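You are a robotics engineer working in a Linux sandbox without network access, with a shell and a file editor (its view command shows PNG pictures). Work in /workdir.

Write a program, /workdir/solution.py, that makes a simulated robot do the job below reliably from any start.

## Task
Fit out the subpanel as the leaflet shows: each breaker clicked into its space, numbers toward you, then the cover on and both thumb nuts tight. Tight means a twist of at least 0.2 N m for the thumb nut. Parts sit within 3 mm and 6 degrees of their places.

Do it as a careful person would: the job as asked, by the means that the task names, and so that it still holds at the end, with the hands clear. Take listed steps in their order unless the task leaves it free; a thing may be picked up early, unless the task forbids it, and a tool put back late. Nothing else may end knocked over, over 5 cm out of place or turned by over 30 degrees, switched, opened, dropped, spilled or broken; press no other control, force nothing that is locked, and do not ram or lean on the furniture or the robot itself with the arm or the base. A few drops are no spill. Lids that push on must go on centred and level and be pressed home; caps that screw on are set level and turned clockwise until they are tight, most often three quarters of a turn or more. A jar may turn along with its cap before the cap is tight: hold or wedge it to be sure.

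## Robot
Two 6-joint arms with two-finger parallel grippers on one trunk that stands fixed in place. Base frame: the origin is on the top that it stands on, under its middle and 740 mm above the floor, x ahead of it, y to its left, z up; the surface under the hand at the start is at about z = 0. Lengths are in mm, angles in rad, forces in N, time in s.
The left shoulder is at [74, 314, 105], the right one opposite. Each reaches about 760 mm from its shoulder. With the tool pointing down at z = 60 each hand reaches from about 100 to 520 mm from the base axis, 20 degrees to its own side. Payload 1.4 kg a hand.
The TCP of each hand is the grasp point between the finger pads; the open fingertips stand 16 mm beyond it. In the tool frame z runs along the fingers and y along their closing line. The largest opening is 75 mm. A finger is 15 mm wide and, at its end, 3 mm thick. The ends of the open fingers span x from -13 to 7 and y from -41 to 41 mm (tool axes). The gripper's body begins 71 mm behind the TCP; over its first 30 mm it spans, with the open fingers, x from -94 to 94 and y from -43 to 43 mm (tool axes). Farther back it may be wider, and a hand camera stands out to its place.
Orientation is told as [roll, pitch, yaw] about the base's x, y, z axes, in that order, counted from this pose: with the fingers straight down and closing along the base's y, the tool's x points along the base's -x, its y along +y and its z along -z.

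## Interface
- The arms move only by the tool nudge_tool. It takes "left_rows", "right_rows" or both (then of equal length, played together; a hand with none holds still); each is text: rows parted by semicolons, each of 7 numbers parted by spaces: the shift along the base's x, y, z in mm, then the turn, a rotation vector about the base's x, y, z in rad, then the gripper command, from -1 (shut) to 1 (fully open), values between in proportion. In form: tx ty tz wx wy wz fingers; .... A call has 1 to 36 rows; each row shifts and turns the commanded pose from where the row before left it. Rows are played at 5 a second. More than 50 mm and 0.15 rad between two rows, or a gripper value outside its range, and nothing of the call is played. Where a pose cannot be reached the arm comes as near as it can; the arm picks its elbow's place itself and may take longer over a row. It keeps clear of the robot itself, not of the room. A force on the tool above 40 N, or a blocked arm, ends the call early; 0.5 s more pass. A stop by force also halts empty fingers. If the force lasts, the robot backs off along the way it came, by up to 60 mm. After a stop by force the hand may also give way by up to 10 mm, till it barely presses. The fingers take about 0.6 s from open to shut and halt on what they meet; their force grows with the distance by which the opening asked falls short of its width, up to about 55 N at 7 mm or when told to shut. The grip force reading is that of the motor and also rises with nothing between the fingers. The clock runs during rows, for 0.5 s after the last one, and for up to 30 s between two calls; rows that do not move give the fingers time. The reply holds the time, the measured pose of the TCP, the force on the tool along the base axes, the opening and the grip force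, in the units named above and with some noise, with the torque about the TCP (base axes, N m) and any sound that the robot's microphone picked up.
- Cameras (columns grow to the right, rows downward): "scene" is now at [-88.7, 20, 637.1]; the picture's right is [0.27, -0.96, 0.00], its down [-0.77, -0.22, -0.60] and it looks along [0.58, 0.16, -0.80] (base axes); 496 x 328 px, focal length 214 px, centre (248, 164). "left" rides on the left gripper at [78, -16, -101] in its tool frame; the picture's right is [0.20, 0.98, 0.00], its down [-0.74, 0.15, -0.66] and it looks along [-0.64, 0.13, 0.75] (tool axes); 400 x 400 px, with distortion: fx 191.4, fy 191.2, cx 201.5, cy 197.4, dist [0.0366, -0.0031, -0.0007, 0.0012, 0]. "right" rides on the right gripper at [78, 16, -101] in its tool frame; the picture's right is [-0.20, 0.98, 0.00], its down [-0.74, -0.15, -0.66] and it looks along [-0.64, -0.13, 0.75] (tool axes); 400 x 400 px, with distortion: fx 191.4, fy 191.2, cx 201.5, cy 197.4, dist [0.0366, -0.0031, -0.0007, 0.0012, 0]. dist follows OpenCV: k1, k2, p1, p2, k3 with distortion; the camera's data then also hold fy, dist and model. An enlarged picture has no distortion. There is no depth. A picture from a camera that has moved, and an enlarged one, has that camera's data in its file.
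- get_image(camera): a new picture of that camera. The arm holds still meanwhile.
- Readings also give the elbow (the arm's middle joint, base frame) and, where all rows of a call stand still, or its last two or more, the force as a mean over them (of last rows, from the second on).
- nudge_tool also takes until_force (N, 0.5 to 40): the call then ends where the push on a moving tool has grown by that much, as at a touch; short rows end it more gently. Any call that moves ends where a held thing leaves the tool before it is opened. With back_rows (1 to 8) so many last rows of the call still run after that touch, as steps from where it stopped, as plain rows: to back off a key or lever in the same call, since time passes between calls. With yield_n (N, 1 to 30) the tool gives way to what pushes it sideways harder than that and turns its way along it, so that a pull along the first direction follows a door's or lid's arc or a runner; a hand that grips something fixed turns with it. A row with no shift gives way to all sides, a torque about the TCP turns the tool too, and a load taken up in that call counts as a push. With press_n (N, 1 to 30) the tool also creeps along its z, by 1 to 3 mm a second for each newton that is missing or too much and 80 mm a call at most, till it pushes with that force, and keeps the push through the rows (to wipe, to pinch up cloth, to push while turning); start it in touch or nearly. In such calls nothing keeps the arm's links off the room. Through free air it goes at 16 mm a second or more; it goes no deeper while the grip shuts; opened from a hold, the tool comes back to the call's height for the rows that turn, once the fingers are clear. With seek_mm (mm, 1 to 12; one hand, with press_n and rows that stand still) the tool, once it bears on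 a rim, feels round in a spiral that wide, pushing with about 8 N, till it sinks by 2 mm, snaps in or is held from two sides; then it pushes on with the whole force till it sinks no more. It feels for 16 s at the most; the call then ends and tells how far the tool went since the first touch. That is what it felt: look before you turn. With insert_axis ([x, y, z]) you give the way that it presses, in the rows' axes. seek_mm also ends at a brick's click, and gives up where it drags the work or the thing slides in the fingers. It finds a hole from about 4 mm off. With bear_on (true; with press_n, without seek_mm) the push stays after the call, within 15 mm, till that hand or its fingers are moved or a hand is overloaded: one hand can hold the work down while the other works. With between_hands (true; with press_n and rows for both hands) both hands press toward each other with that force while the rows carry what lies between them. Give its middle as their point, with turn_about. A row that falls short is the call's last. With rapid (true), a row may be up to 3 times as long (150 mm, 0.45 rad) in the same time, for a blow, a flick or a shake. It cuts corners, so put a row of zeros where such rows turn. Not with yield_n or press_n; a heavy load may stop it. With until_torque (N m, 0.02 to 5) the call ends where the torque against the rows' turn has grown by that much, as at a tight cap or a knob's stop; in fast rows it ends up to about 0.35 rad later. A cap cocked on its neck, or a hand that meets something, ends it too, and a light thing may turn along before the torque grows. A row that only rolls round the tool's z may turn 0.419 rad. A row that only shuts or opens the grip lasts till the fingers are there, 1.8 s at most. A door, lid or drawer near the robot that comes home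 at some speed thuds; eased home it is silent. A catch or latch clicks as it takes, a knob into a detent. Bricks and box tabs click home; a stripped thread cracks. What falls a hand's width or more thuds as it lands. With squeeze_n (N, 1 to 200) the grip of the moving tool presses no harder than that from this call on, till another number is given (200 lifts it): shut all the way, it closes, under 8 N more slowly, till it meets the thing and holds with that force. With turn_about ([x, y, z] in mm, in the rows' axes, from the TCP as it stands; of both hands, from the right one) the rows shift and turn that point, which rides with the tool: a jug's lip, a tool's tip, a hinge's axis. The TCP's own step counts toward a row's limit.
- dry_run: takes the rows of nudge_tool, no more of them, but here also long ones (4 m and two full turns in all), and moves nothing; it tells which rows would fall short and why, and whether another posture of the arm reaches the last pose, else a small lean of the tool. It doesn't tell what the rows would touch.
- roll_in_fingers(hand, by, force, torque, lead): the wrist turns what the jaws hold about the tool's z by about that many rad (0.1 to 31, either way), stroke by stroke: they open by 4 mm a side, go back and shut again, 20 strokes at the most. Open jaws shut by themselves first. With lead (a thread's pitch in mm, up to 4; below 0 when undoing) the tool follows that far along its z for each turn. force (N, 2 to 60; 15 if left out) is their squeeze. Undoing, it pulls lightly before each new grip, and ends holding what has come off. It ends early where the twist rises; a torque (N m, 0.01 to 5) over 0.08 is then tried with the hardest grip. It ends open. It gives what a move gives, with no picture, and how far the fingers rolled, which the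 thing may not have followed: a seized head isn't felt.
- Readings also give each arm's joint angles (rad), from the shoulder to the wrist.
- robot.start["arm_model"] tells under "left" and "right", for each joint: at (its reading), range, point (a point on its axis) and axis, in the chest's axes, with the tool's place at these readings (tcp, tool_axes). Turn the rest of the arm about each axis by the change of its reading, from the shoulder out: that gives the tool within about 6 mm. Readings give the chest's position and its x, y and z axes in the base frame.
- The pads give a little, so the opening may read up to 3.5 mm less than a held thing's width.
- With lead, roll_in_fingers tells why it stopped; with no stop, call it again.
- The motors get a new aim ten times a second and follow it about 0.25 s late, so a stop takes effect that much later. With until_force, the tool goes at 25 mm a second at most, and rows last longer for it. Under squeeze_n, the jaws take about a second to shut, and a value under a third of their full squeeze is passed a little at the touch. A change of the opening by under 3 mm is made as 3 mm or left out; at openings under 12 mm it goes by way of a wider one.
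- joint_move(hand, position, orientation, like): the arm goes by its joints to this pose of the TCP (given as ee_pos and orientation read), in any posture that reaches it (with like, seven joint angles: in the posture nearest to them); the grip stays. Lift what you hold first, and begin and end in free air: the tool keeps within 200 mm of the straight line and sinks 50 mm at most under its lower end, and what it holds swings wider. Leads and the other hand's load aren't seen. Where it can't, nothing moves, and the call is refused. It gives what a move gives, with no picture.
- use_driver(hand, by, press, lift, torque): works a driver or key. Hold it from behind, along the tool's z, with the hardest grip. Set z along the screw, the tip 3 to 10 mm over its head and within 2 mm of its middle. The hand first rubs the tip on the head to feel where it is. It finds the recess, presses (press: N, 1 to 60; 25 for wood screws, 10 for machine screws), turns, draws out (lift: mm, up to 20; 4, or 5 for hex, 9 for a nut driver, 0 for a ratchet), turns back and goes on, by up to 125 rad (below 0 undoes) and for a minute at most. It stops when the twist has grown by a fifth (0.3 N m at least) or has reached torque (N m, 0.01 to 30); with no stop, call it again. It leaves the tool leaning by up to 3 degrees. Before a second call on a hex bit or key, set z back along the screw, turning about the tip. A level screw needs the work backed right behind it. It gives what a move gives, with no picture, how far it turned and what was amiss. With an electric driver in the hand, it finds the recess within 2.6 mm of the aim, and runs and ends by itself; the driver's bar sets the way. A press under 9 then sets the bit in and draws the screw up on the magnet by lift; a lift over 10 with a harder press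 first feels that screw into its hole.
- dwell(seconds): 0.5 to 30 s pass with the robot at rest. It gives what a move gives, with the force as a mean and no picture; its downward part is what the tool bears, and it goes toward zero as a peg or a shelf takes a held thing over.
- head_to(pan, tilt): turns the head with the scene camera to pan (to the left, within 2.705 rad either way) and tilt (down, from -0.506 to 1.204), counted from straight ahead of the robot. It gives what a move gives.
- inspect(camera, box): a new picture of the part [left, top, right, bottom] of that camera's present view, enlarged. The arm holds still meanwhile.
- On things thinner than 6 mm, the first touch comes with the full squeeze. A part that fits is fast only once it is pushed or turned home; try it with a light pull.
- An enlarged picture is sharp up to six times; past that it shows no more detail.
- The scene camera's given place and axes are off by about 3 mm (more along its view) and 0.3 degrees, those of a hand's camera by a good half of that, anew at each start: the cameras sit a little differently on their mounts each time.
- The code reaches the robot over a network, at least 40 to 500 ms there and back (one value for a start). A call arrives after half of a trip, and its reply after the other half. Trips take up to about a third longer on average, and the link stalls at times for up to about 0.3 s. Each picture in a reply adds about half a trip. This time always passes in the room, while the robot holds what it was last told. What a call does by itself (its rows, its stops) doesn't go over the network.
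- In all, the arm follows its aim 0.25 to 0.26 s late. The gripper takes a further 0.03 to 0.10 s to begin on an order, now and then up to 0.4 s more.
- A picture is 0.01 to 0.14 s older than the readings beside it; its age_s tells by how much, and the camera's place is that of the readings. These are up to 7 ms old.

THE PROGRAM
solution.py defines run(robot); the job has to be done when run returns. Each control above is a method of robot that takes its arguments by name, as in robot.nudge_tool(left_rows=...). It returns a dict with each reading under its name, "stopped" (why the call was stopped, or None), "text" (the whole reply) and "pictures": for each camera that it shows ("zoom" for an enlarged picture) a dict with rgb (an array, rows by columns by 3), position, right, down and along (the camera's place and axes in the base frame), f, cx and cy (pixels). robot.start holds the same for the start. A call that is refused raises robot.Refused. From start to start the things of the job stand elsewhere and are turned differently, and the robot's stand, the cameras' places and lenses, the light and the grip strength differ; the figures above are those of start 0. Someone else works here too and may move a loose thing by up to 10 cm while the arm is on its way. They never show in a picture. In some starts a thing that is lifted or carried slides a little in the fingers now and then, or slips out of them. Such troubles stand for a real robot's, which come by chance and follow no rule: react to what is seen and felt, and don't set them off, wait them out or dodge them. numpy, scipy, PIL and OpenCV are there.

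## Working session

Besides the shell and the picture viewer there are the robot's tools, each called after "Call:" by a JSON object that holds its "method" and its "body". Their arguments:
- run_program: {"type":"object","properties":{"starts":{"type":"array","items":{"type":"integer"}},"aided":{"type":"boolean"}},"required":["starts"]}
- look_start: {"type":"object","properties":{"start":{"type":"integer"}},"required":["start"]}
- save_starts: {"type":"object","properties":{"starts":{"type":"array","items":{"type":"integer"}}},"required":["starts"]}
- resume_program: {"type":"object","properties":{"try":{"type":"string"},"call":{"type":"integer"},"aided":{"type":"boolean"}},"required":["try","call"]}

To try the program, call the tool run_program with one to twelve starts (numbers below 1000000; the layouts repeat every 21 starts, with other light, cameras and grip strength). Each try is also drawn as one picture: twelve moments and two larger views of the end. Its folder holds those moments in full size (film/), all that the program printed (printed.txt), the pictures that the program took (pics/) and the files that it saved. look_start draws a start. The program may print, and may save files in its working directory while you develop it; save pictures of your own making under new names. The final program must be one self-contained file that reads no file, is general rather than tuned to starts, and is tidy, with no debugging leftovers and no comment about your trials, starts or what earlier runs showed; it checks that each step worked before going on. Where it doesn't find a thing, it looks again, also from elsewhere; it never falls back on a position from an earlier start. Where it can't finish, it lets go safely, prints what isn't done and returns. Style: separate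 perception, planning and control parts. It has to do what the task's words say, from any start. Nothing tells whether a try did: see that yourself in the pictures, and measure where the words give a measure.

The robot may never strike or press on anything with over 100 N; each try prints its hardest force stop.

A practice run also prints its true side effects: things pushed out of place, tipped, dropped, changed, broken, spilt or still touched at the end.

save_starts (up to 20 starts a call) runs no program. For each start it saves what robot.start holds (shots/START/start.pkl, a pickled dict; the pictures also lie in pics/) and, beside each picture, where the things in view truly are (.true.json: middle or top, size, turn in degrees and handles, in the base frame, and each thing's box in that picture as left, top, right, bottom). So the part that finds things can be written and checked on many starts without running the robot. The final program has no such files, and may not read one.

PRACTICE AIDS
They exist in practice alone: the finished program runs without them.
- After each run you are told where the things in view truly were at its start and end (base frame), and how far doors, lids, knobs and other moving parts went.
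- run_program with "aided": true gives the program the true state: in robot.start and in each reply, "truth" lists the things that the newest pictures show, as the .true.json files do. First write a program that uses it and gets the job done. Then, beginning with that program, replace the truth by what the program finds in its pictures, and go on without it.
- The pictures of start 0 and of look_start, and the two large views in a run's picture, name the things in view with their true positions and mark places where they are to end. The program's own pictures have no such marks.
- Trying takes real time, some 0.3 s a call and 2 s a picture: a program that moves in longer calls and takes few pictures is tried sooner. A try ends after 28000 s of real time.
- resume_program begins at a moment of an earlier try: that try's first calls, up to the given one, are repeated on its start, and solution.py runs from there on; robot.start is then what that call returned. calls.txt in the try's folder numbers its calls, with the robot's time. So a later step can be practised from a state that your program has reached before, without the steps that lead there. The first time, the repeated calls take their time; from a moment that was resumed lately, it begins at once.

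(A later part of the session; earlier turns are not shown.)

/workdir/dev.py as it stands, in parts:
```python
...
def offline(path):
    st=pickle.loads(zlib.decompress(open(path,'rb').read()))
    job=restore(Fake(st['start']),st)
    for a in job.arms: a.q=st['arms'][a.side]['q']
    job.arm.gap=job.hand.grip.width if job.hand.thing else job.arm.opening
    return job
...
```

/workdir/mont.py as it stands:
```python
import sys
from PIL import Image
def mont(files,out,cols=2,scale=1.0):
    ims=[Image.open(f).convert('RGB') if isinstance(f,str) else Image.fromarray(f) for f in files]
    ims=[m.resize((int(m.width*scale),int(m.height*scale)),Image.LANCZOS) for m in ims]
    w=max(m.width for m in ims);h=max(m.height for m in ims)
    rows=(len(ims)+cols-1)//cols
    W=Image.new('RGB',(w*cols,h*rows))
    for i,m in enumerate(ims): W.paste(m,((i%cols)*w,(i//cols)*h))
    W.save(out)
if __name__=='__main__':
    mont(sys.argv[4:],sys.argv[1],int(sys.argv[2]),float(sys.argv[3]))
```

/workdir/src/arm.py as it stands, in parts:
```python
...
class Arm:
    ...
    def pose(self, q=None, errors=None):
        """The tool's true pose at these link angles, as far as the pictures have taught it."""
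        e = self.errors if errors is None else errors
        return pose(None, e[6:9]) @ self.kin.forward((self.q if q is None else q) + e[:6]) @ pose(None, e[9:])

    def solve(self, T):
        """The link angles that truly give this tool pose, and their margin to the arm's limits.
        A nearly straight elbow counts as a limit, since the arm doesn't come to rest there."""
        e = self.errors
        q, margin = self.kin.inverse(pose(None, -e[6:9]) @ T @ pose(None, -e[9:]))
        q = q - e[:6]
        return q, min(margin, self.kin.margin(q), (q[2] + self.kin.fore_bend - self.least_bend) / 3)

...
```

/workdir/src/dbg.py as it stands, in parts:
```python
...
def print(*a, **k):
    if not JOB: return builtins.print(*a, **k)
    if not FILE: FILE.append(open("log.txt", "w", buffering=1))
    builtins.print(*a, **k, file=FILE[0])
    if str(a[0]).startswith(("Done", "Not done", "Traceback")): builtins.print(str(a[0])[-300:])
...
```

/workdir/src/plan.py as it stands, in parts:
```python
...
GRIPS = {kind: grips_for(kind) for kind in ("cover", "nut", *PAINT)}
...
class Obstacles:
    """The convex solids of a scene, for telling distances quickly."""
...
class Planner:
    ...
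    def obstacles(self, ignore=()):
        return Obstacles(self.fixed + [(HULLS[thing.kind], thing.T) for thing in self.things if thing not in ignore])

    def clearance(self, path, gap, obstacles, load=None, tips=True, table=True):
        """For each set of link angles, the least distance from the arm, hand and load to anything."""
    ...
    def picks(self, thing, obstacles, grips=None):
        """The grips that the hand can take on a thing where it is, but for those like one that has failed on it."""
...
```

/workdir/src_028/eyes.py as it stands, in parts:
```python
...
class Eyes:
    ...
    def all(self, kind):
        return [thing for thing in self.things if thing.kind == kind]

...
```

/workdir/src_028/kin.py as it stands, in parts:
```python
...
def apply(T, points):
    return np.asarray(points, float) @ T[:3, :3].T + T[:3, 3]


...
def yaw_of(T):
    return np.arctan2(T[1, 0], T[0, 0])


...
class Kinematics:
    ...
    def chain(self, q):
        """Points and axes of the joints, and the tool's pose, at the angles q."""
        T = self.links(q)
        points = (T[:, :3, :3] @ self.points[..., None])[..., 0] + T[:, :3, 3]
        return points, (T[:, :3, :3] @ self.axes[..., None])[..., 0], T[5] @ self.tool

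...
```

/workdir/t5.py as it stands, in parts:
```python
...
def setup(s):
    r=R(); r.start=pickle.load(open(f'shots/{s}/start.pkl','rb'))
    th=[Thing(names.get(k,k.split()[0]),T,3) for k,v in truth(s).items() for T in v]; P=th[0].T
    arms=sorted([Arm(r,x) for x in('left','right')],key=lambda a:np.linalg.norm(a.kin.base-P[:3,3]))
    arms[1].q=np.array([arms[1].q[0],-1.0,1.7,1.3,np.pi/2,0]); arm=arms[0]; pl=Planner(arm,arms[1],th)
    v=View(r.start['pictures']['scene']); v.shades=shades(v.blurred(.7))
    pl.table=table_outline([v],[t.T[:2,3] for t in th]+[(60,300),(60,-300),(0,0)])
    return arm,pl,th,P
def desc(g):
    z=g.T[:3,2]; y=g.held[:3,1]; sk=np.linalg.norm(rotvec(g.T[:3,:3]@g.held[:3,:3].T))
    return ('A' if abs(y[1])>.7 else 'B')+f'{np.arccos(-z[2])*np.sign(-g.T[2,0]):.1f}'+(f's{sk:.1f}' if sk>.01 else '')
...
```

```bash
cd /workdir && cat src/eyes.py src/models.py
```

```text
KINDS = ["panel", "leaflet", "cover", "green", "red", "red", "blue", "blue", "yellow", "white", "nut", "nut"]


class Thing:
    """Something on the table: its pose, how many mm that may be off, whether it sits in the panel,
    whether it has been down, and the grips that have failed on it where it lies."""

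    def __init__(self, kind, T, doubt):
        self.kind, self.T, self.doubt, self.fitted, self.fallen, self.failed = kind, T, doubt, False, False, []

    @property
    def propped(self):
        """Whether it is anywhere else than flat on the table."""
        return not np.allclose(self.T, rested(self.kind, self.T), atol=1e-3)

    def seen_at(self, T, doubt):
        if self.kind == "nut" and abs(T[2, 2]) < 0.97:
            T = T @ flat_pose(0, 0, np.arctan2(T[2, 1], T[2, 0]))
        self.T, self.doubt = T if self.propped else rested(self.kind, T), doubt


class Eyes:
    """Keeps the list of the things on the table true to what the cameras see."""

    def __init__(self, robot, arms):
        self.robot, self.arms, self.area = robot, arms, WITHIN_REACH
        self.things, self.gone = [], []

    @property
    def arm(self):
        return self.arms[0]

    def all(self, kind):
        return [thing for thing in self.things if thing.kind == kind]

    def missing(self):
        return [kind for i, kind in enumerate(KINDS) if KINDS[:i].count(kind) >= len(self.all(kind))]

    def scene(self, without=()):
        return [(SOLIDS[thing.kind], thing.T) for thing in self.things if thing not in without]

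    def lose(self, thing):
        """Take note that a thing has left its place and has to be sought round it."""
        self.things.remove(thing)
        self.gone.append(thing)

    def robot_solids(self):
        return [(MAST, np.eye(4))] + [part for arm in self.arms for part in arm.solids()]

    def prepared(self, view):
        view.shades, view.robot = shades(view.blurred(0.7)), self.robot_solids()
        return view

    def survey(self):
        """Look over the table with the head's camera for the things that are missing. Gives the wide views."""
        wide, near = [], []
        for pan in (0.45, -0.45):
            self.robot.head_to(pan=pan, tilt=0.95)
            wide.append(self.prepared(View(self.robot.get_image(camera="scene")["pictures"]["scene"])))
            w, h = (int(v) for v in wide[-1].size)
            for x, y in ((0, 0), (0.46, 0), (0, 0.46), (0.46, 0.46)):
                part = [int(x * w), int(y * h), int((x + 0.54) * w), int((y + 0.54) * h)]
                near.append(self.prepared(View(self.robot.inspect(camera="scene", box=part)["pictures"]["zoom"])))
        self.collect(wide, near, 9.0)
        return wide

    def collect(self, wide, near, doubt):
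        for kind in self.missing():
            if any(thing.kind == kind for thing in self.gone):
                continue
            if kind == "leaflet":
                T = find_leaflet(wide, self.all("panel")[0].T, self.scene()) if self.all("panel") else None
            else:
                T = find(wide if kind in LARGE else near, kind, self.scene(), self.area)
            if T is not None:
                self.things.append(Thing(kind, T, doubt))
                print("found", kind, T[:2, 3].round(), round(np.degrees(yaw_of(T))))  #D

    def pick_out(self, views, kind, last):
        """The likeliest pose of a thing that may lie at any tilt near the pose last, and how far it is to be trusted."""
        keep(self, views, kind, last)  #D
        return FallenSearch(views, kind, self.scene(), [(HULLS[thing.kind], thing.T) for thing in self.things]).best(last)

    def add_fallen(self, kind, T):
        thing = Thing(kind, settled(kind, T), 4.0)
        thing.fallen = True
        self.things.append(thing)
        return thing

    def hand_view(self, points=None, margin=0.0):
        """A picture from the working hand, enlarged round these points if any are given."""
        arm = self.arm
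        if points is None:
            return self.prepared(arm.view())
        local = apply(inv(arm.pose() @ arm.camera), points)
        uv, size = arm.lens.pixels(local), arm.lens.size
        low, high = np.clip(uv.min(0), 0, size), np.clip(uv.max(0), 0, size)
        side = np.clip((high - low).max() + 2 * margin * arm.lens.f[0] / max(local[:, 2].min(), 60), 80, size.min())
        corner = np.clip((low + high - side) / 2, 0, size - side)
        return self.prepared(arm.view(np.r_[corner, corner + side]) if side < 0.85 * size.min() else arm.view())

    def view_of(self, thing):
        return self.hand_view(apply(thing.T, CORNERS[thing.kind]), 8 + 2 * thing.doubt)

    def fit(self, view, thing, cov, held=None):
        """A resting thing's pose in a view of the hand, in which all the table may seem a little shifted."""
        riders = [other for other in self.things if other.fitted and thing.kind == "panel"]
        solids = SOLIDS[thing.kind] + [s.moved(inv(thing.T) @ rider.T) for rider in riders for s in SOLIDS[rider.kind]]
        rest = self.scene([thing, held] + riders) + [(TABLE, np.eye(4))]
        in_hand = [] if held is None else [(SOLIDS[held.kind], held.T)]
        cov = cov + carried(self.arm.doubt(), inv(self.arm.pose()) @ thing.T)
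        return locate([view], solids, thing.T, cov,
                      lambda T: [(parts, T @ inv(thing.T) @ S) for parts, S in rest] + in_hand)

    def confirm(self, view, thing, doubt=None):
        """The fit of a loose thing near where it was last seen, and whether it is to be believed."""
        doubt = doubt or thing.doubt
        if thing.propped:
            cov = tumbling(thing.kind, 2.5, 1.5 if thing.kind == "cover" else 4)
        else:
            cov = resting(doubt, min(0.6 * doubt, 12), rest_of(thing.kind, thing.T))
        fit = self.fit(view, thing, cov)
        return fit, (fit.count > 12 and fit.support > 0.45 and fit.weakest > 0.3
                     and likeness(view, thing.kind, fit.T, self.scene([thing])) > 0.25)

    def tilt_of_nut(self, view, nut):
        """The pose of a nut that may have landed any way up."""
        others = self.scene([nut]) + [(TABLE, np.eye(4))]
        fits = [locate([view], SOLIDS["nut"], T, tumbling("nut", 2.5, 5), lambda _: others, 2) for T in [nut.T, *lookalikes("nut", nut.T)]]
        print("tilt", " ".join("%.2f/%d/%.1f" % (f.support, f.count, f.T[2, 2]) for f in fits))  #D
        return max(fits, key=lambda fit: fit.count * (fit.support - 0.55)).T

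    def look_at(self, thing):
        """Look at a loose thing and what lies round it. Gives its pose as the hand sees it, or None if it has gone."""
        view = self.view_of(thing)
        if thing.kind == "nut" and thing.fallen:
            thing.T = settled("nut", self.tilt_of_nut(view, thing))
        fit, there = self.confirm(view, thing)
        for doubt in (20, 45) if thing.kind == "cover" else ():
            fit, there = (fit, there) if there else self.confirm(view, thing, doubt)
        print("look", thing.kind, round(fit.support, 2), round(fit.weakest, 2), fit.count, there, dg(twist_between(thing.T, fit.T)))  #D
        if not there:
            self.lose(thing)
            return None
        if thing.kind != "nut":
            T, others = lookalikes(thing.kind, fit.T)[0], self.scene([thing]) + [(TABLE, fit.T @ inv(thing.T))]
            turned = settle([view], SOLIDS[thing.kind], T, T, spread(1, 1), lambda _: others, 4.0)
            fit = turned if turned.support > fit.support + 0.04 else fit
            print("   turned", round(turned.support, 2))  #D
        thing.seen_at(fit.T, 3.0)
        self.look_round(self.hand_view(), thing)
        return fit.T if thing.kind != "nut" or upright(fit.T) else pose(thing.T[:3, :3], fit.T[:3, 3])

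    def look_round(self, view, known=None):
        """Bring the loose things in the hand's view up to date, and seek the missing ones in it."""
        left = []
        for thing in list(self.things):
            near = np.linalg.norm(thing.T[:3, 3] - self.arm.pose()[:3, 3]) < 260
            if near and thing is not known and thing.kind in GRIPS and not thing.fitted and not thing.propped:
                fit, there = self.confirm(view, thing)
                if there and fit.count > 25:
                    thing.seen_at(fit.T, min(thing.doubt, 5.0))
                elif fit.count > 50 and fit.support < 0.3:
                    print("gone", thing.kind, round(fit.support, 2), fit.count)  #D
                    self.things.remove(thing)
                    left.append(thing)
        self.collect([view], [view], 6.0)
        self.gone += [thing for thing in left if thing.kind in self.missing()]

    def sight_panel(self, view, held=None):
        """The panel's pose as the hand sees it, or None. It is the mark from which the arm learns its own errors."""
        panel, arm = self.all("panel")[0], self.arm
        fit = self.fit(view, panel, resting(0.3, 0.1), held)
        print("panel", round(fit.support, 2), round(fit.weakest, 2), fit.count, dg(twist_between(panel.T, fit.T)))  #D
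        if fit.support < 0.4 or fit.weakest < 0.33 or fit.count < 60:
            return None
        seen = inv(arm.pose()) @ fit.T
        arm.learn(panel.T @ inv(seen), carried(fit.cov, inv(seen)))
        view.T, view.robot = arm.pose() @ arm.camera, self.robot_solids()
        return arm.pose() @ seen

    def track_panel(self):
        """Look with the head whether the panel has been moved, and if so take note of it."""
        panel = self.all("panel")[0]
        self.robot.head_to(pan=float(np.arctan2(panel.T[1, 3], panel.T[0, 3] + 90)), tilt=0.95)
        view = self.prepared(View(self.robot.get_image(camera="scene")["pictures"]["scene"]))
        fit = max((self.fit(view, panel, resting(shift, shift / 4)) for shift in (2, 25, 50)), key=lambda fit: fit.support)
        print("track panel", round(fit.support, 2), fit.count, dg(twist_between(panel.T, fit.T)))  #D
        if fit.support > 0.5 and np.abs(twist_between(panel.T, fit.T) * [1, 1, 0, 0, 0, 150]).max() > 8:
            move = level(fit.T) @ inv(panel.T)
            for thing in self.things:
                thing.T = move @ thing.T if thing is panel or thing.fitted else thing.T

    def sight_stud(self, view, foot, held):
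        """Where a stud stands that was expected at the pose foot (on the table beneath it)."""
        others = self.scene(self.all("panel") + [held]) + [(SOLIDS[held.kind], held.T)]
        fit = locate([view], stud_solids(), foot, spread([1, 1, 0.1], 0.01), lambda _: others)
        print("stud", round(fit.support, 2), fit.count, dg(twist_between(foot, fit.T)))  #D
        return fit.T if fit.support > 0.5 and fit.count > 15 else foot

    def look_at_nut(self, nut, T):
        """The pose of a nut on its stud, expected at T, or None if it isn't there."""
        nut.T, nut.doubt = T, 3.0
        view = self.view_of(nut)
        fit = self.fit(view, nut, spread([1.5, 1.5, 2], 0.1))
        print("nut", round(fit.support, 2), fit.count, dg(twist_between(T, fit.T)))  #D
        return fit.T if fit.support > 0.45 and fit.count > 20 else None

    def in_hand(self, view, thing, held, cov):
        """The pose of a held thing in the tool's frame, or None if it isn't seen there."""
        tool = self.arm.pose()
        others = self.scene([thing]) + [(TABLE, np.eye(4))]
        fit = locate([view], SOLIDS[thing.kind], tool @ held, cov, lambda _: others)
        print("in hand", round(fit.support, 2), round(fit.weakest, 2), fit.count, dg(twist_between(tool @ held, fit.T)))  #D
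        return inv(tool) @ fit.T if fit.support > 0.35 and fit.count > 20 else None
WOOD, STEEL, BLACK, BRASS = (140, 100, 72), (155, 155, 158), (48, 46, 48), (185, 140, 45)
PAINT = {"red": (190, 45, 40), "green": (45, 125, 60), "blue": (45, 80, 165),
         "yellow": (205, 165, 40), "white": (205, 200, 195)}
PITCH, SEAT_Z, RIM_Z, STUD_Z = 25.4, 26.0, 74.0, 90.0
SHOULDER_Z, BOSS_Z, FULL_GAP = 46.2, 62.4, 75.0
TIGHT_Z, THREAD_Z = 77.0, 83.0
STUDS = [(-108.0, -70.0), (85.0, 70.0)]
TURNS = np.arange(12) * np.pi / 6


def panel_solids():
    solids = [box((-155, 155), (-107, 107), (0, 18), (172, 142, 95)),
              box((-134, 134), (-94, 94), (18, 21), (100, 100, 104), False),
              box((-108, 108), (-39, 39), (21, 26), (58, 56, 58), False),
              box((-104.1, 104.1), (9, 27.2), (25.9, 26.4), (195, 105, 58)),
              box((-101.3, 101.3), (-66.9, -48.6), (21, 22.1), (170, 166, 162)),
              box((-115, 49.5), (66.1, 76.1), (21, 33.5), (175, 172, 172))]
    for s in (-1, 1):
        solids += [box((s * 134.7, s * 132.1), (-89, 89), (18, RIM_Z), STEEL),
                   box((-129, 129), (s * 94.8, s * 92.2), (18, RIM_Z), STEEL),
                   box((-108, 108), (s * 39, s * 41.9), (21, 36.8), BLACK, s < 0)]
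        solids += [box((s * 128.5, s * 135), (t * 88.5, t * 95), (18, RIM_Z), None) for t in (-1, 1)]
    for x in (np.arange(8) - 3.5) * PITCH:
        solids.append(box((x - 0.6, x + 0.6), (12.1, 24.1), (26.4, 43), (150, 62, 32)))
    for x in (np.arange(7) - 3) * PITCH:
        solids.append(box((x - 0.5, x + 0.5), (-66.8, -48.7), (22, 22.12), (115, 112, 110)))
    for x, y in STUDS:
        solids += [cylinder(x, y, 8.1, (21, 74.4), STEEL), cylinder(x, y, 2.8, (74.4, STUD_Z), (235, 232, 230), 8)]
    return solids


def breaker_solids(colour):
    extra = PITCH / 2 if colour == "green" else 0.0
    w = 12 + extra
    return [box((-w, w), (-38, 38), (0, SHOULDER_Z), BLACK),
            box((-w, w), (-22, 22), (SHOULDER_Z, BOSS_Z), PAINT[colour]),
            box((3.8 - w, w - 3.8), (-2.8, 18.3), (61, BOSS_Z + 0.1), BLACK),
            box((5 - w, w - 5), (-0.4, 7.9), (BOSS_Z, 71), BLACK)] + [
        cylinder(x, -30.2, 3.6, (SHOULDER_Z, 47), (170, 168, 168), 8) for x in sorted({extra, -extra})]


def cover_solids():
    solids = [box((-45, 85), (-82, -58), (2, 3.1), (205, 198, 188)), box((-45, 85), (-58, -42), (2, 3.1), (215, 130, 35))]
    for s in (-1, 1):
        solids += [box((-135, 135), (s * 23.6, s * 95), (0, 3), STEEL), box((s * 103.2, s * 135), (-23.7, 23.7), (0, 3), STEEL),
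                   box((s * 103.2, s * 106.1), (-26.5, 26.5), (3, 20.8), STEEL),
                   box((-103.2, 103.2), (s * 23.6, s * 26.5), (3, 20.8), STEEL)]
    return solids + [cylinder(x, y, 4.1, (2, 3.05), (70, 55, 45), 12) for x, y in STUDS]


def nut_solids():
    return [cylinder(0, 0, 12.5, (4.8, 16), BRASS, 24, True), cylinder(0, 0, 4.4, (15, 16.05), (60, 35, 15), 16, True),
            cylinder(0, 0, 7.1, (0, 4.8), BRASS, 16, True), cylinder(0, 0, 4.2, (-0.05, 1), (60, 35, 15), 16, True)]


def stud_solids():
    return [cylinder(0, 0, 3, (RIM_Z, STUD_Z - 1), STEEL, 16, True), cylinder(0, 0, 2.05, (RIM_Z, STUD_Z), (235,) * 3, 12, True)]


def leaflet_solids():
    return [Solid([(x, y + d, z) for x in (-211, 211) for y, z in ((-95, 0), (54, 265)) for d in (0, 2)], (170, 160, 145))]


def gripper_solids(gap):
    """What the gripper hides from its own camera, in the tool frame."""
    finger = [(-13, 0, 17), (4, 0, 17), (-13, 4, 17), (4, 4, 17), (-15, 0, 0), (9, 0, 0), (-15, 8, 0), (9, 8, 0),
              (-60, 0, -71), (25, 0, -71), (-60, 45, -71), (25, 45, -71)]
    return [Solid([(x, s * (gap / 2 + y), z) for x, y, z in finger], None) for s in (-1, 1)] + [
        box((-90, 10), (-94, 94), (-130, -68), None)]


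TABLE = [box((-1500, 1500), (-1500, 1500), (-50, 0), WOOD, False)]
SOLIDS = {"panel": panel_solids(), "cover": cover_solids(), "nut": nut_solids(), "leaflet": leaflet_solids(),
          **{colour: breaker_solids(colour) for colour in PAINT}}


CORNERS = {kind: np.concatenate([solid.vertices for solid in solids]) for kind, solids in SOLIDS.items()}
MIDDLES = {kind: (corners.min(0) + corners.max(0)) / 2 for kind, corners in CORNERS.items()}


def rest_poses(kind):
    """The ways in which a thing can lie on the table, upright first."""
    turns = []
    if kind in PAINT:
        turns = [rot(np.pi / 2 * np.array(axis)) for axis in ([0, 1, 0], [0, -1, 0], [1, 0, 0], [-1, 0, 0])]
    elif kind == "nut":
        turns = [rot([0, -np.pi / 2, 0]) @ rot(UP * turn) for turn in TURNS] + [rot([np.pi, 0, 0])]
    return [np.eye(4)] + [pose(R, -R @ MIDDLES[kind] * [1, 1, 0] - UP * (CORNERS[kind] @ R[2]).min()) for R in turns]


RESTS = {kind: rest_poses(kind) for kind in SOLIDS}


def rest_of(kind, T):
    return max(RESTS[kind], key=lambda rest: rest[2, :3] @ T[2, :3])


def rested(kind, T):
    """The nearest pose in which the thing rests on the table."""
    rest = rest_of(kind, T)
    return flat_pose(*apply(T, MIDDLES[kind])[:2], yaw_of(T @ inv(rest))) @ rest


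def settled(kind, T):
    """The pose at rest on the table if the thing is nearly in it, else the pose itself."""
    rest = rested(kind, T)
    tilt, height = np.arccos(min(rest[2, :3] @ T[2, :3], 1)), (apply(T, MIDDLES[kind]) - apply(rest, MIDDLES[kind]))[2]
    return rest if height < 5 and tilt < {"cover": 0.06, "nut": 0.3}.get(kind, 0.15) else T


def upright(T):
    return T[2, 2] > 0.9


def capsule(a, b, radius):
    corners = np.array([(x, y, z) for x in (-1, 0, 1) for y in (-1, 0, 1) for z in (-1, 0, 1) if x or y or z])
    return Solid(np.concatenate([end + radius * unit(corners) for end in (a, b)]), None)


MAST = [cylinder(2, 0, 56, (0, 25), None), box((-38, 38), (-38, 38), (0, 110), None),
        capsule(np.array([0.0, 0, 90]), np.array([-140.0, 0, 500]), 22)]
FOOT = [box((-42, 42), (-103, 103), (0, 22), None), cylinder(0, 0, 50, (0, 150), None, 8)]
```

```bash
cd /workdir && ls runs | tail -30 && cat show.sh && cat t5.py && cat dev.py && tail -60 runs/028_start14/printed.txt | cut -c1-260
```

```text
020_start0
021_start14
021_start2
022_start2
023_start1
023_start12
023_start14
023_start17
023_start5
023_start7
024_start1
025_start7
026_start7
027_start17
028_start1
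028_start11
028_start12
028_start13
028_start14
028_start15
028_start17
028_start18
028_start3
028_start6
028_start8
028_start9
029_start3
030_start0
030_start2
030_start20
#!/bin/bash
# show.sh rundir [from-line]
tail -n +${2:-1} runs/$1/log.txt | grep "^===\|DROP\|TRUE\|fallen\|Trouble\|^move\|^drag\|hooked\|dragged\|Traceback\|gone\|Error\|REPLY.*stop\|REPLY.*reach" | cut -c1-${W:-200} | uniq
from dev import *
import time
names={'kitchen subpanel':'panel','panel cover':'cover','thumb nut':'nut','subpanel leaflet':'leaflet'}
class Th:
    def __init__(s,k,T): s.kind,s.T,s.fitted,s.failed=k,T,False,[]
class R: pass
ORDER=[("green",1.5),("red",3),("blue",4),("white",5),("red",6),("yellow",7),("blue",8)]
def setup(s):
    r=R(); r.start=pickle.load(open(f'shots/{s}/start.pkl','rb'))
    th=[Thing(names.get(k,k.split()[0]),T,3) for k,v in truth(s).items() for T in v]; P=th[0].T
    arms=sorted([Arm(r,x) for x in('left','right')],key=lambda a:np.linalg.norm(a.kin.base-P[:3,3]))
    arms[1].q=np.array([arms[1].q[0],-1.0,1.7,1.3,np.pi/2,0]); arm=arms[0]; pl=Planner(arm,arms[1],th)
    v=View(r.start['pictures']['scene']); v.shades=shades(v.blurred(.7))
    pl.table=table_outline([v],[t.T[:2,3] for t in th]+[(60,300),(60,-300),(0,0)])
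    return arm,pl,th,P
def desc(g):
    z=g.T[:3,2]; y=g.held[:3,1]; sk=np.linalg.norm(rotvec(g.T[:3,:3]@g.held[:3,:3].T))
    return ('A' if abs(y[1])>.7 else 'B')+f'{np.arccos(-z[2])*np.sign(-g.T[2,0]):.1f}'+(f's{sk:.1f}' if sk>.01 else '')
if __name__=='__main__':
  for s in [int(a) for a in sys.argv[1:]] or [s for s in range(20) if s!=16]:
    t0=time.time(); arm,pl,th,P=setup(s)
    jobs=[(k,pose(None,((n-4.5)*PITCH,0,SEAT_Z))) for k,n in ORDER]+[('cover',pose(None,(0,0,RIM_Z)))]+[('nut',pose(None,(x,y,77))) for x,y in STUDS]
    out=[]
    for k,L in jobs:
        t=min((t for t in th if t.kind==k and not t.fitted),key=lambda t:np.linalg.norm(arm.kin.base-t.T[:3,3])); G=P@L; o=k[:3]
        for i in range(6):
            for arm.least_bend in (Arm.EASY_BEND,Arm.STRETCHED):
                m=pl.next_move(t,G); d=m is None and k=='cover' and pl.drag_for(t)
                if m or d: break
            if arm.least_bend<.1: o+=' !'
            if d:
                T,sh=d; pt=apply(inv(t.T)@T,[0,0,17])[:2]; L_=np.linalg.norm(sh); t.T=dragged(t.T,pt*[1.25,0],sh[:2]/L_,L_-10)[-1]; o+=f' drag{L_:.0f}/{np.arccos(-T[2,2]):.1f}'; continue
            if m is None: o+=' ???'; break
            o+=' '+('' if m[0] is t else m[0].kind[:3]+':')+desc(m[1])
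            if m[2] is None: break
            m[0].T=m[2]
        out.append(o); t.T=G; t.fitted=True
    print(s,f'{time.time()-t0:.0f}s','|'.join(out),flush=True)
import json, glob, pickle, os, sys
from PIL import Image
def load_src(*names):
    for n in names: exec(compile(open(f'/workdir/src/{n}.py').read(),f'src/{n}.py','exec'),globals())
load_src('kin','cam')

from mont import mont
def lv(path):
    d=json.load(open(path.replace('.png','.json'))); d['rgb']=np.array(Image.open(path).convert('RGB')); return View(d)
def truth(s):
    out={}
    for t in json.load(open(f'/workdir/shots/{s%21}/pics/000_scene.true.json'))['things']:
        out.setdefault(t['name'],[]).append(flat_pose(t['centre'][0],t['centre'][1],np.radians(t['yaw'])))
    return out
def ortho(v,T,z,xr,yr,k=3,grid=20):
    xs=np.arange(xr[0],xr[1],1/k); ys=np.arange(yr[1],yr[0],-1/k)
    X,Y=np.meshgrid(xs,ys); P=apply(T,np.stack([X,Y,np.full_like(X,z)],-1))
    uv=v.project(P).astype(np.float32)
    im=cv2.remap(v.rgb,uv[...,0],uv[...,1],cv2.INTER_CUBIC)
    if grid:
        for x in range(int(np.ceil(xr[0]/grid))*grid,xr[1],grid):
            c=int((x-xr[0])*k); cv2.line(im,(c,0),(c,8),(0,255,0)); cv2.putText(im,str(x),(c-8,18),0,0.33,(0,255,0))
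        for y in range(int(np.ceil(yr[0]/grid))*grid,yr[1],grid):
            c=int((yr[1]-y)*k); cv2.line(im,(0,c),(8,c),(0,255,0)); cv2.putText(im,str(y),(10,c+3),0,0.33,(0,255,0))
    return im
load_src('fit','models','dbg','find','fallen','eyes','arm','plan','job','harness')
def draw(v,o,T,k=2,im=None):
    im=cv2.resize(v.rgb,None,fx=k,fy=k,interpolation=cv2.INTER_CUBIC) if im is None else im
    if len(o)==0: return im
    uv=o.project(T)[0]; n,f,w=o.match(T,2.5); miss=np.abs(((f-uv)*n).sum(1))
    for p,a,m in zip(uv,w,miss):
        cv2.circle(im,tuple(np.round(((p+.5)*k-.5)*4).astype(int)),4,(0,255,0) if a>.3 and m<1 else (255,255,0) if a>.3 else (255,0,255),-1,cv2.LINE_AA,2)
    return im
CAM_IN_TOOL={'left':pose(rot(np.radians([-34.4,-27.96,74.7])),(78.0,-16.3,-100.5)),'right':pose(rot(np.radians([-29.53,-36.22,96.83])),(77.6,15.9,-101.4))}
class Fake:
    class Refused(Exception): pass
    def __init__(s,start): s.start=start
def offline(path):
    st=pickle.loads(zlib.decompress(open(path,'rb').read()))
    job=restore(Fake(st['start']),st)
    for a in job.arms: a.q=st['arms'][a.side]['q']
    job.arm.gap=job.hand.grip.width if job.hand.thing else job.arm.opening
    return job
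def at_picture(job,path):
    v=lv(path); a=job.arm
    a.q=a.kin.inverse(v.T@inv(a.camera))[0]; v.T=a.pose()@a.camera
    if job.hand.thing: job.hand.thing.T=a.pose()@job.hand.held
    return job.eyes.prepared(v)
panel 0.83 664 [ 0.8  0.3 -0.6 -0.  -0.1 -0. ]
in hand 0.72 159 [-0.1 -0.  -0.1  0.   0.1 -0.1]
  aligned [ 0.1 -0.9 -0.4  0.   0.1 -0.2]
panel 0.83 696 [ 0.7 -0.   0.  -0.  -0.1 -0.1]
in hand 0.76 161 [-0.1  0.1 -0.   0.1  0.  -0. ]
  aligned [ 0.7 -0.8 -0.6  0.2 -0.  -0.1]
  off [ 1.6  0.2 -1.3] [ 0.   0.4 -0.3]
  down [ 1.9 -3.8 14.5  0.2  0.1 -0.5] [-0.2  0.4 15.8]
panel 0.83 698 [ 0.1  0.5 -0.3 -0.   0.1  0. ]
in hand 0.79 166 [ 0.2 -0.   0.  -0.1 -0.2  0. ]
panel 0.83 663 [ 0.4 -0.  -0.6 -0.   0.  -0. ]
in hand 0.73 156 [-0.1  0.  -0.   0.1  0.1  0. ]
  aligned [-0.3  0.5  0.4  0.2 -0.   0.5]
  off [ 1.7  0.3 -1.3] [-0.   0.4 -0.2]
  down [-0.9  0.1  0.1 -0.   0.1  0.3] [ 2.2 -0.3  6.3]
  press 15 -0.5 [-4.9  0.2 44.8] [-0.2 -0.1 11.5]
   REPLY {'heard': 'snap'}
  press 21 -0.5 [-4.8 -0.2 43.2] [ 0.1  0.6 17.4]
=== the yellow breaker in space 7  t=431
move yellow A1.0 [136.  86.   0.] 
   REPLY {'right hand out of reach, approached as far as the arm can': 'row 20 (row 20: the arm would meet the other arm; short by 12.0 mm and 0.017 rad)'}
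Trouble with the yellow breaker in space 7: the arm was stopped.
=== the yellow breaker in space 7  t=441
move yellow A1.1 [136.  86.   0.] 
   REPLY {'right hand out of reach, approached as far as the arm can': 'row 10 (row 10: the arm would meet the other arm; short by 4.0 mm and 0.017 rad)'}
   joint_move refused
Trouble with the yellow breaker in space 7: the arm was stopped.
=== the yellow breaker in space 7  t=448
move yellow A1.1s0.2 [136.  86.   0.] 
look yellow 0.69 196 True [ 5.9 -0.2  5.8  0.4  0.1 -0.5]
   turned 0.56
move yellow A1.0s0.2 [136.  86.   0.] 
   REPLY {'right hand out of reach, approached as far as the arm can': 'row 3 (row 3: the arm would meet the other arm; short by 4.0 mm and 0.017 rad)'}
Trouble with the yellow breaker in space 7: the arm was stopped.
=== the yellow breaker in space 7  t=459
Trouble with the yellow breaker in space 7: the yellow is out of reach.
=== the yellow breaker in space 7  t=464
move yellow A0.9 [136.  86.   0.] 
look yellow 0.75 338 True [-1.3 -1.9  4.9  0.3  0.4  0. ]
   turned 0.67
move yellow A0.9 [136.  86.   0.] 
   REPLY {'right hand out of reach, approached as far as the arm can': 'row 2 (row 2: the arm would meet the other arm; short by 13.0 mm and 0.017 rad)'}
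Trouble with the yellow breaker in space 7: the arm was stopped.
=== the yellow breaker in space 7  t=474
move yellow A1.0 [136.  86.   0.] 
look yellow 0.72 311 True [-0.6  2.4  8.5  0.6  0.5 -0.5]
   turned 0.63
move yellow A1.0 [136.  86.   0.] 
   REPLY {'right hand out of reach, approached as far as the arm can': 'row 1 (row 1: the arm would meet the other arm; short by 13.0 mm and 0.017 rad)'}
   joint_move refused
Trouble with the yellow breaker in space 7: the arm was stopped.
=== the yellow breaker in space 7  t=483
move yellow A1.0s0.2 [136.  86.   0.] 
look yellow 0.71 230 True [1.6 0.3 5.9 0.5 0.1 0.1]
   turned 0.57
move yellow A1.0s0.2 [136.  86.   0.] 
   REPLY {'right hand out of reach, approached as far as the arm can': 'row 5 (row 5: the arm would meet the other arm; short by 6.0 mm and 0.0 rad)'}
Trouble with the yellow breaker in space 7: the arm was stopped.
=== clearing the hand  t=495
Not done: the yellow breaker in space 7, the blue breaker in space 8, the cover, the first thumb nut, the second thumb nut.
```

```bash
cd /workdir && cat src/cam.py src/fit.py
```

```text
import cv2


class View:
    """A picture with the camera that took it."""

    def __init__(self, picture):
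        self.rgb = picture["rgb"]
        axes = np.array([picture["right"], picture["down"], picture["along"]], float).T
        self.T = pose(Rotation.from_matrix(axes).as_matrix(), picture["position"])
        self.f = np.array([picture["f"], picture.get("fy", picture["f"])], float)
        self.centre = np.array([picture["cx"], picture["cy"]], float) - 0.5
        self.dist = np.array(picture.get("dist", np.zeros(5)), float)
        self.size = np.array(self.rgb.shape[1::-1])
        self.blurs = {}
        light = cv2.GaussianBlur(self.rgb.max(2).astype(np.float32), (0, 0), 10)
        self.gain = np.clip(110 / (light[..., None] + 5), 1, 4)

    def blurred(self, sigma):
        if sigma not in self.blurs:
            self.blurs[sigma] = cv2.GaussianBlur(self.rgb.astype(np.float32), (0, 0), sigma)
        return self.blurs[sigma]

    def lit(self, sigma):
        """The blurred picture with its shadows brightened."""
        return self.blurred(sigma) * self.gain

    def pixels(self, local):
        """Pixels of points given in the camera's own frame."""
        n = local[..., :2] / np.maximum(local[..., 2:], 1e-3)
        if self.dist.any():
            k1, k2, p1, p2, _ = self.dist
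            x, y = n[..., 0], n[..., 1]
            r2 = np.minimum(x * x + y * y, 4.0)
            gain = 1 + k1 * r2 + k2 * r2 * r2
            n = np.stack([x * gain + 2 * p1 * x * y + p2 * (r2 + 2 * x * x),
                          y * gain + 2 * p2 * x * y + p1 * (r2 + 2 * y * y)], -1)
        return n * self.f + self.centre

    def project(self, points):
        return self.pixels(apply(inv(self.T), points))

    def rays(self, pixels):
        n = (np.asarray(pixels, float).reshape(-1, 2) - self.centre) / self.f
        if self.dist.any():
            n = cv2.undistortPoints(n[:, None], np.eye(3), self.dist)[:, 0]
        return np.c_[n, np.ones(len(n))] @ self.T[:3, :3].T

    def ground(self, pixels, z):
        """Where the pixels' rays meet the level plane at height z."""
        rays = self.rays(pixels)
        return self.T[:3, 3] + rays * ((z - self.T[2, 3]) / rays[:, 2:])
from copy import copy
from scipy.spatial import ConvexHull


class Solid:
    """A convex piece of one colour. Colour None: it only hides things. Traced False: its edges aren't used.
    Shiny: it may look lighter or darker than what is beside it."""

    def __init__(self, vertices, colour, traced=True, shiny=False):
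        self.vertices, self.shiny = np.array(vertices, float), shiny
        self.colour = None if colour is None else np.array(colour, float)
        hull = ConvexHull(self.vertices)
        _, first, face = np.unique(hull.equations.round(4) + 0.0, axis=0, return_index=True, return_inverse=True)
        self.planes = hull.equations[first]
        self.edges = sorted({tuple(sorted(np.delete(corners, k)))
                             for i, corners in enumerate(hull.simplices) for k in range(3)
                             if traced and colour is not None and face[i] != face[hull.neighbors[i, k]]})
        self.middle = self.vertices.mean(0)
        self.radius = np.linalg.norm(self.vertices - self.middle, axis=1).max()

    def moved(self, T):
        solid = copy(self)
        solid.vertices, solid.middle, solid.planes = apply(T, self.vertices), apply(T, self.middle), self.planes @ inv(T)
        return solid

    def hit(self, origin, rays):
        """Distance along each unit ray to the surface (inf: missed) and the face that it meets."""
        slope = rays @ self.planes[:, :3].T
        height = self.planes[:, :3] @ origin + self.planes[:, 3]
        t = -height / np.where(np.abs(slope) < 1e-9, 1e-9, slope)
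        entering = np.where(slope <= -1e-9, t, -np.inf)
        near, far = entering.max(1), np.where(slope > -1e-9, t, np.inf).min(1)
        return np.where((near < far) & (near > 0), near, np.inf), entering.argmax(1)


def box(x, y, z, colour, traced=True):
    return Solid([(a, b, c) for a in x for b in y for c in z], colour, traced)


def cylinder(x, y, radius, z, colour, sides=16, shiny=False):
    angles = np.arange(sides) * 2 * np.pi / sides
    radius *= 2 / (1 + np.cos(np.pi / sides))
    return Solid([(x + radius * np.cos(a), y + radius * np.sin(a), c) for a in angles for c in z], colour, shiny=shiny)


def cast(origin, rays, scene):
    """Distance and shaded colour (nan: unknown) that each unit ray meets in a list of (solids, pose)."""
    depth, colour = np.full(len(rays), np.inf), np.full((len(rays), 3), np.nan)
    for solids, T in scene:
        start, local = apply(inv(T), origin), rays @ T[:3, :3]
        for solid in solids:
            offset = solid.middle - start
            near = np.flatnonzero(offset @ offset - (local @ offset) ** 2 < solid.radius ** 2)
            if not len(near):
                continue
            t, face = solid.hit(start, local[near])
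            nearer = t < depth[near]
            near = near[nearer]
            depth[near] = t[nearer]
            if solid.colour is None:
                colour[near] = np.nan
            else:
                upward = solid.planes[face[nearer], :3] @ T[2, :3]
                colour[near] = (0.68 + 0.32 * np.maximum(upward, 0))[:, None] * solid.colour
    return depth, colour


def unit(v):
    return v / np.maximum(np.linalg.norm(v, axis=-1, keepdims=True), 1e-9)


class Outline:
    """The edges of a thing that a view should show, with the step in colour across each of them."""

    def __init__(self, view, solids, T, others, spacing=5.0, border=3):
        self.view, origin = view, view.T[:3, 3]
        ends = np.array([s.vertices[list(e)] for s in solids for e in s.edges])
        depth = np.maximum(np.linalg.norm(apply(T, ends.mean(1)) - origin, axis=1), 60)
        length = np.linalg.norm(ends[:, 1] - ends[:, 0], axis=1) * view.f[0] / depth
        count = np.round(length / spacing).astype(int).clip(1, 120) * (length > 0.8)
        edge = np.repeat(np.arange(len(ends)), count)
        share = np.concatenate([(np.arange(n) + 0.5) / n for n in count if n] or [[]])
        points = ends[edge, 0] + share[:, None] * (ends[edge, 1] - ends[edge, 0])
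        self.points, self.tangents = points, unit(ends[edge, 1] - ends[edge, 0])
        self.edge, self.shiny = edge, np.array([s.shiny for s in solids for _ in s.edges])[edge]
        uv, normal, depth = self.project(T)
        keep = (depth > 20) & (uv > border).all(1) & (uv < view.size - 1 - border).all(1)
        self.contrast = np.zeros((len(points), 3))
        self.select(keep)
        if not keep.any():
            return
        uv, normal = uv[keep], normal[keep]
        towards = apply(T, self.points) - origin
        sides = [unit(view.rays(uv + k * normal)) for k in (-0.9, 0.9, -4, 4)]
        depth, colour = cast(origin, np.concatenate([unit(towards)] + sides), [(solids, T)] + others)
        depth, colour = depth.reshape(5, -1), colour.reshape(5, -1, 3)
        self.contrast = colour[2] - colour[1]
        self.select((depth[0] > np.linalg.norm(towards, axis=1) - 0.5) & np.isfinite(colour[1:]).all((0, 2))
                    & (np.linalg.norm(np.nan_to_num(self.contrast), axis=1) > 30))

    def select(self, keep):
        for name in ("points", "tangents", "contrast", "edge", "shiny"):
            setattr(self, name, getattr(self, name)[keep])

    def __len__(self):
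        return len(self.points)

    def project(self, T):
        """Pixels, normals in the picture and depths of the edge points."""
        local = inv(self.view.T) @ T
        points = apply(local, self.points)
        uv = self.view.pixels(points)
        along = unit(self.view.pixels(points + 0.5 * self.tangents @ local[:3, :3].T) - uv)
        return uv, along[:, ::-1] * [-1, 1], points[:, 2]

    def scores(self, poses, T, blur, most=160):
        """How well the picture, blurred by so many pixels, agrees with each of many poses near T."""
        pick = np.linspace(0, len(self) - 1, min(most, len(self))).astype(int)
        normal = self.project(T)[1][pick]
        local = inv(self.view.T) @ poses
        uv = self.view.pixels(self.points[pick] @ local[:, :3, :3].transpose(0, 2, 1) + local[:, None, :3, 3])
        image = self.view.lit(blur)
        step = sample(image, uv + blur * normal) - sample(image, uv - blur * normal)
        size = np.linalg.norm(self.contrast[pick], axis=1)
        agreed, alien = compare(step, self.contrast[pick], self.shiny[pick])
        return (np.tanh((agreed - 0.7 * alien) / (0.25 * size + 8)) * np.sqrt(size)).sum(1) / np.sqrt(size).sum()

    def match(self, T, reach):
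        """For each edge point: the normal, the pixel of the best step within reach, and that step's weight."""
        uv, normal, _ = self.project(T)
        stride = max(0.5, reach / 10)
        offsets = np.arange(-np.ceil(reach / stride) - 1, np.ceil(reach / stride) + 1.1) * stride
        image, half = self.view.lit(0.7 if reach < 9 else 1.3), max(1.0, stride)
        line = uv[:, None] + offsets[:, None] * normal[:, None]
        step = sample(image, line + half * normal[:, None]) - sample(image, line - half * normal[:, None])
        agreed, alien = compare(step, self.contrast[:, None], self.shiny[:, None])
        strength = np.tanh((agreed - 0.5 * alien) / (0.2 * np.linalg.norm(self.contrast, axis=1)[:, None] + 5))
        peak = (agreed[:, 1:-1] >= agreed[:, :-2]) & (agreed[:, 1:-1] > agreed[:, 2:])
        merit = np.where(peak, strength[:, 1:-1], -1) * np.exp(-0.5 * (offsets[1:-1] / reach) ** 2)
        rows, best = np.arange(len(uv)), merit.argmax(1) + 1
        before, at, after = (agreed[rows, best + k] for k in (-1, 0, 1))
        shift = offsets[best] + stride * np.clip(0.5 * (after - before) / np.maximum(2 * at - before - after, 1e-6), -1, 1)
        weight = np.where(peak[rows, best - 1], np.clip(strength[rows, best] * 1.6 - 0.25, 0, 1), 0)
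        weight *= (uv > 1).all(1) & (uv < self.view.size - 2).all(1)
        return normal, uv + shift[:, None] * normal, weight

    def confirmed(self, T, tolerance=1.2):
        """For each edge point: how well the picture confirms it, how much it counts, and the axis that it runs along."""
        normal, found, weight = self.match(T, 2 * tolerance)
        miss = ((found - self.project(T)[0]) * normal).sum(1)
        return np.c_[weight * np.exp(-0.5 * (miss / tolerance) ** 2), np.sqrt(np.linalg.norm(self.contrast, axis=1)),
                     np.abs(self.tangents).argmax(1)]


def compare(step, contrast, shiny):
    """The parts of steps in colour that do and don't agree with the expected ones."""
    direction = np.where(shiny[..., None], unit(step), unit(contrast))
    agreed = (step * direction).sum(-1)
    return agreed, np.linalg.norm(step - agreed[..., None] * direction, axis=-1)


def sample(image, uv):
    uv = uv.astype(np.float32)
    return cv2.remap(image, uv[..., 0], uv[..., 1], cv2.INTER_LINEAR, borderMode=cv2.BORDER_REPLICATE)


def nudged(T, twist):
    """The pose shifted (mm) and turned (rad) in its own frame."""
    return T @ pose(rot(twist[3:]), twist[:3])


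def twist_between(A, B):
    D = inv(A) @ B
    return np.r_[D[:3, 3], rotvec(D[:3, :3])]


def skew(v):
    return np.cross(np.eye(3), v)


def carried(cov, T):
    """The covariance of a frame's twist, told in another frame that lies at T in it."""
    R = T[:3, :3].T
    A = np.block([[R, -R @ skew(T[:3, 3])], [np.zeros((3, 3)), R]])
    return A @ cov @ A.T


def spread(shift, turn):
    """A twist's covariance from its deviations in mm and degrees."""
    return np.diag(np.r_[np.ones(3) * shift, np.radians(np.ones(3) * turn)] ** 2)


def refine(outlines, T, prior, cov, reaches):
    """Pull the pose onto the edges in the pictures, held by a prior. Gives the pose and its covariance."""
    stiffness, steps = np.linalg.inv(cov), np.diag([0.1] * 3 + [0.001] * 3)
    H = stiffness
    for reach in reaches:
        rows = []
        for outline in outlines:
            normal, found, weight = outline.match(T, reach)
            uv = outline.project(T)[0]
            J = np.stack([((outline.view.project(apply(nudged(T, d), outline.points)) - uv) * normal).sum(1) / d.sum()
                          for d in steps], 1)
            alike = np.bincount(outline.edge)[outline.edge]
            rows.append(np.c_[J, ((found - uv) * normal).sum(1), weight / np.sqrt(1 + alike / 2)])
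        rows = np.concatenate(rows)
        J, miss, weight = rows[:, :6], rows[:, 6], rows[:, 7]
        twist, away = np.zeros(6), twist_between(prior, T)
        for width in (0.8, 0.5, 0.3, 0.25):
            scale = max(0.55, width * reach)
            w = weight / (1 + ((miss - J @ twist) / scale) ** 2) ** 2 / max(0.7, reach / 4) ** 2
            H = stiffness + J.T @ (J * w[:, None])
            twist = np.linalg.solve(H, J.T @ (w * miss) - stiffness @ away)
        T = nudged(T, twist)
    return T, np.linalg.inv(H)


class Fit:
    """A thing's pose as found in pictures, its covariance, and the share of its edges that they confirm:
    of all (support), and of those along x or along y, whichever is less (weakest)."""

    def __init__(self, T, cov, outlines=()):
        self.T, self.cov, self.support, self.weakest, self.count = T, cov, 0.0, 0.0, sum(len(o) for o in outlines)
        if outlines:
            share, weight, axis = np.concatenate([outline.confirmed(T) for outline in outlines]).T
            self.support = np.average(share, weights=weight)
            self.weakest = min((np.average(share[axis == k], weights=weight[axis == k]) for k in (0, 1) if (axis == k).sum() > 15),
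                               default=self.support)


def settle(views, solids, T, prior, cov, others, reach=6.0):
    """The fit that is reached from the pose T. others(T) lists what else is there."""
    for reaches in ((reach, reach * 0.7, reach * 0.5), (3.0, 2.0, 2.0)):
        outlines = [o for o in (Outline(view, solids, T, others(T) + view.robot) for view in views) if len(o) > 5]
        if not outlines:
            return Fit(prior, cov)
        T, found_cov = refine(outlines, T, prior, cov, reaches)
    return Fit(T, found_cov, outlines)


def locate(views, solids, prior, cov, others, tries=4):
    """Search the first view for the thing round a prior pose, and fit the best finds to all views."""
    outline = Outline(views[0], solids, prior, others(prior) + views[0].robot, border=-15)
    if len(outline) < 8:
        return Fit(prior, cov)
    random = np.random.default_rng(0)
    twists = random.standard_normal((2500, 6)) @ np.linalg.cholesky(cov).T * 1.2
    twists[0] = 0
    marks = outline.points[np.linspace(0, len(outline) - 1, 12).astype(int)]

    def posed(twists):
        poses = np.tile(np.eye(4), (len(twists), 1, 1))
        poses[:, :3, :3], poses[:, :3, 3] = rot(twists[:, 3:]), twists[:, :3]
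        poses = prior @ poses
        return poses, views[0].project(marks @ poses[:, :3, :3].transpose(0, 2, 1) + poses[:, None, :3, 3])

    poses, uv = posed(twists)
    doubt = np.median(np.linalg.norm(uv - uv[0], axis=2))
    blur = 1.5 if doubt < 6 else 2.5 if doubt < 14 else 4.0
    score = outline.scores(poses, prior, blur)
    parents = twists[np.argsort(-score)[:40]]
    twists = np.concatenate([parents, np.repeat(parents, 40, 0) + 0.25 * twists[:1600]])
    poses, uv = posed(twists)
    stiffness = np.linalg.inv(cov)
    score = outline.scores(poses, prior, max(1.5, blur * 0.7)) - 0.002 * ((twists @ stiffness) * twists).sum(1)
    fits = []
    while len(fits) < tries and score.max() > -1:
        best = score.argmax()
        score[np.linalg.norm(uv - uv[best], axis=2).mean(1) < 2 * blur] = -9
        fits.append(settle(views, solids, poses[best], prior, cov, others, 2 * blur + 1))

    def merit(fit):
        away = twist_between(prior, fit.T)
        return fit.support - 0.003 * away @ stiffness @ away
    return max(fits, key=merit)
```

```bash
cd /workdir && cat > t17.py <<'E'
from dev import *
job=offline('runs/028_start14/state_step6_265.pkl')
a,b=job.arms
print(a.side, b.side, b.q, a.errors)
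np.set_printoptions(precision=2)
print('idle chain', b.kin.chain(b.q)[0], b.pose()[:3,3], b.pose()[:3,2])
for t in job.eyes.things: print(t.kind, t.T[:3,3].round(), round(np.degrees(yaw_of(t.T))), t.fitted)
y=job.eyes.all('yellow')[0]
pl=job.planner
gs=list(pl.picks(y,pl.obstacles([y])))
print(len(gs))
for g in gs[:40]:
    T=y.T@g.T
    q=a.solve(T)[0]
    print(desc(g), round(g.cost,2), T[:3,3].round(), 'wrist',apply(T,a.kin.wrist).round(), 'cam', apply(T,a.camera[:3,3]).round(), 'clear', pl.clearance(q,g.opening,Obstacles(pl.fixed),table=False).round())
E
python3 t17.py; grep -n "probe\|dry" t*.py exp*.py | head
```

```text
right left [ 0.  -1.   1.7  1.3  1.6 -0. ] [-0.   0.   0.   0.   0.   0.   2.1 -6.7 -0.4  1.  -0.8 -1.4]
idle chain [[  60.    299.9    64.  ]
 [  80.    299.44  104.9 ]
 [-144.31  303.81  244.19]
 [ -33.45  301.73  470.76]
 [  50.27  300.06  475.6 ]
 [  65.77  299.85  424.94]] [166.31 298.81 330.12] [ 0.91 -0.01 -0.42]
panel [ 345. -173.    0.] -97 False
leaflet [ 659. -357.    0.] -98 False
cover [484. 183.   0.] -80 False
red [ 349. -136.   26.] -97 True
blue [ 346. -161.   26.] -97 True
yellow [167. 292.   0.] -56 False
nut [ 354. -419.    0.] -21 False
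nut [ 505. -297.    0.] 12 False
green [354. -98.  26.] -97 True
white [ 343. -186.   26.] -97 True
blue [ 308. -483.   12.] -62 False
red [ 340. -211.   26.] -97 True
1
A1.1s0.2 1.8 [173. 285.  60.] wrist [263. 196. 175.] cam [251. 186.  38.] clear [5.]
```

```bash
cd /workdir && cat > t18.py <<'E'
from t5 import *
for s in range(20):
    if s==16: continue
    arm,pl,th,P=setup(s)
    other=arm.kin.base*[1,-1,1]
    print(s, arm.side, 'panel',P[:2,3].round(), ' '.join(f"{t.kind[:3]}({t.T[0,3]:.0f},{t.T[1,3]:.0f}):{np.linalg.norm(t.T[:3,3]-arm.kin.base):.0f}/{np.linalg.norm(t.T[:3,3]-other):.0f}" for t in th if t.kind in GRIPS and (np.linalg.norm(t.T[:3,3]-arm.kin.base)>640 or np.linalg.norm(t.T[:3,3]-other)<200 or np.linalg.norm(t.T[:3,3]-arm.kin.base)<170)))
E
python3 t18.py; cat t9.py | head -40
```

```text
0 left panel [411. 128.] cov(769,305):709/932 blu(118,-198):501/117 yel(668,547):656/1043
1 left panel [355. 185.] cov(787,239):730/905 blu(115,-188):491/125 yel(712,479):676/1016
2 left panel [396. 241.] cov(741,375):685/959 blu(680,541):665/1045 yel(612,630):643/1082
3 left panel [387. 176.] cov(768,300):708/928 blu(118,-188):491/126 yel(697,540):681/1054
4 left panel [415. 193.] cov(820,261):761/945 yel(792,513):762/1094
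5 left panel [412. 151.] cov(747,291):687/906
6 left panel [438. 165.] cov(817,321):757/979 yel(740,546):723/1085
7 left panel [397. 208.] cov(754,312):694/925 yel(649,584):654/1062
8 left panel [403. 216.] cov(790,345):731/974 yel(658,580):660/1064
9 left panel [404. 246.] cov(773,384):718/988 yel(678,590):683/1083
10 left panel [319. 245.] 
11 left panel [360. 270.] cov(784,344):725/969 blu(683,534):665/1041
12 left panel [364. 277.] gre(2,188):126/492 yel(590,713):672/1143
13 left panel [394. 137.] cov(752,340):693/943 blu(86,-146):447/156
14 right panel [ 345. -168.] cov(482,184):642/438 blu(232,225):553/188 yel(170,287):597/111
15 left panel [359. 339.] cov(725,440):679/995
17 right panel [ 379. -281.] red(155,-176):156/485 blu(729,-447):685/1003
18 left panel [392. 181.] cov(753,175):704/840 blu(163,-200):511/144
19 left panel [396. 217.] cov(826,289):766/966 blu(684,466):646/988 yel(713,528):692/1054
from t5 import *
import t5
def drawmap(pl,th,name,extra=()):
    im=np.full((700,700,3),255,np.uint8)
    f=lambda p:np.round(np.c_[350-np.asarray(p)[:,1]*.45,560-np.asarray(p)[:,0]*.45]).astype(np.int32)
    g=GRID[::3,::3].reshape(-1,2); 
    for p in f(g[pl.on_table(g)>0]): cv2.circle(im,tuple(p),1,(220,200,170),-1)
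    for sol,T in pl.fixed+[(HULLS[t.kind],t.T) for t in th]:
        for s in sol: cv2.polylines(im,[cv2.convexHull(f(apply(T,s.vertices)))],True,(0,0,0))
    for T,k in extra: cv2.polylines(im,[cv2.convexHull(f(apply(T,HULLS[k][0].vertices)))],True,(255,0,0))
    return im
if __name__=='__main__':
    arm,pl,th,P=setup(18)
    th[:]=[t for t in th if t.kind not in PAINT]; t=th[1]; ex=[]; T0=t.T
    for i in range(3):
        d=pl.drag_for(t); T,sh=d; pt=apply(inv(t.T)@T,[0,0,17])[:2]; L_=np.linalg.norm(sh); print(pt,sh); t.T=dragged(t.T,pt,sh[:2]/L_,L_*.93,.9)[-1]; ex.append((t.T,'cover'))
    t.T=T0
    a=drawmap(pl,th,'',ex)
    arm,pl,th,P=setup(4); b=drawmap(pl,th,'')
    Image.fromarray(np.hstack([a,b])).save('pics/m.png')
```

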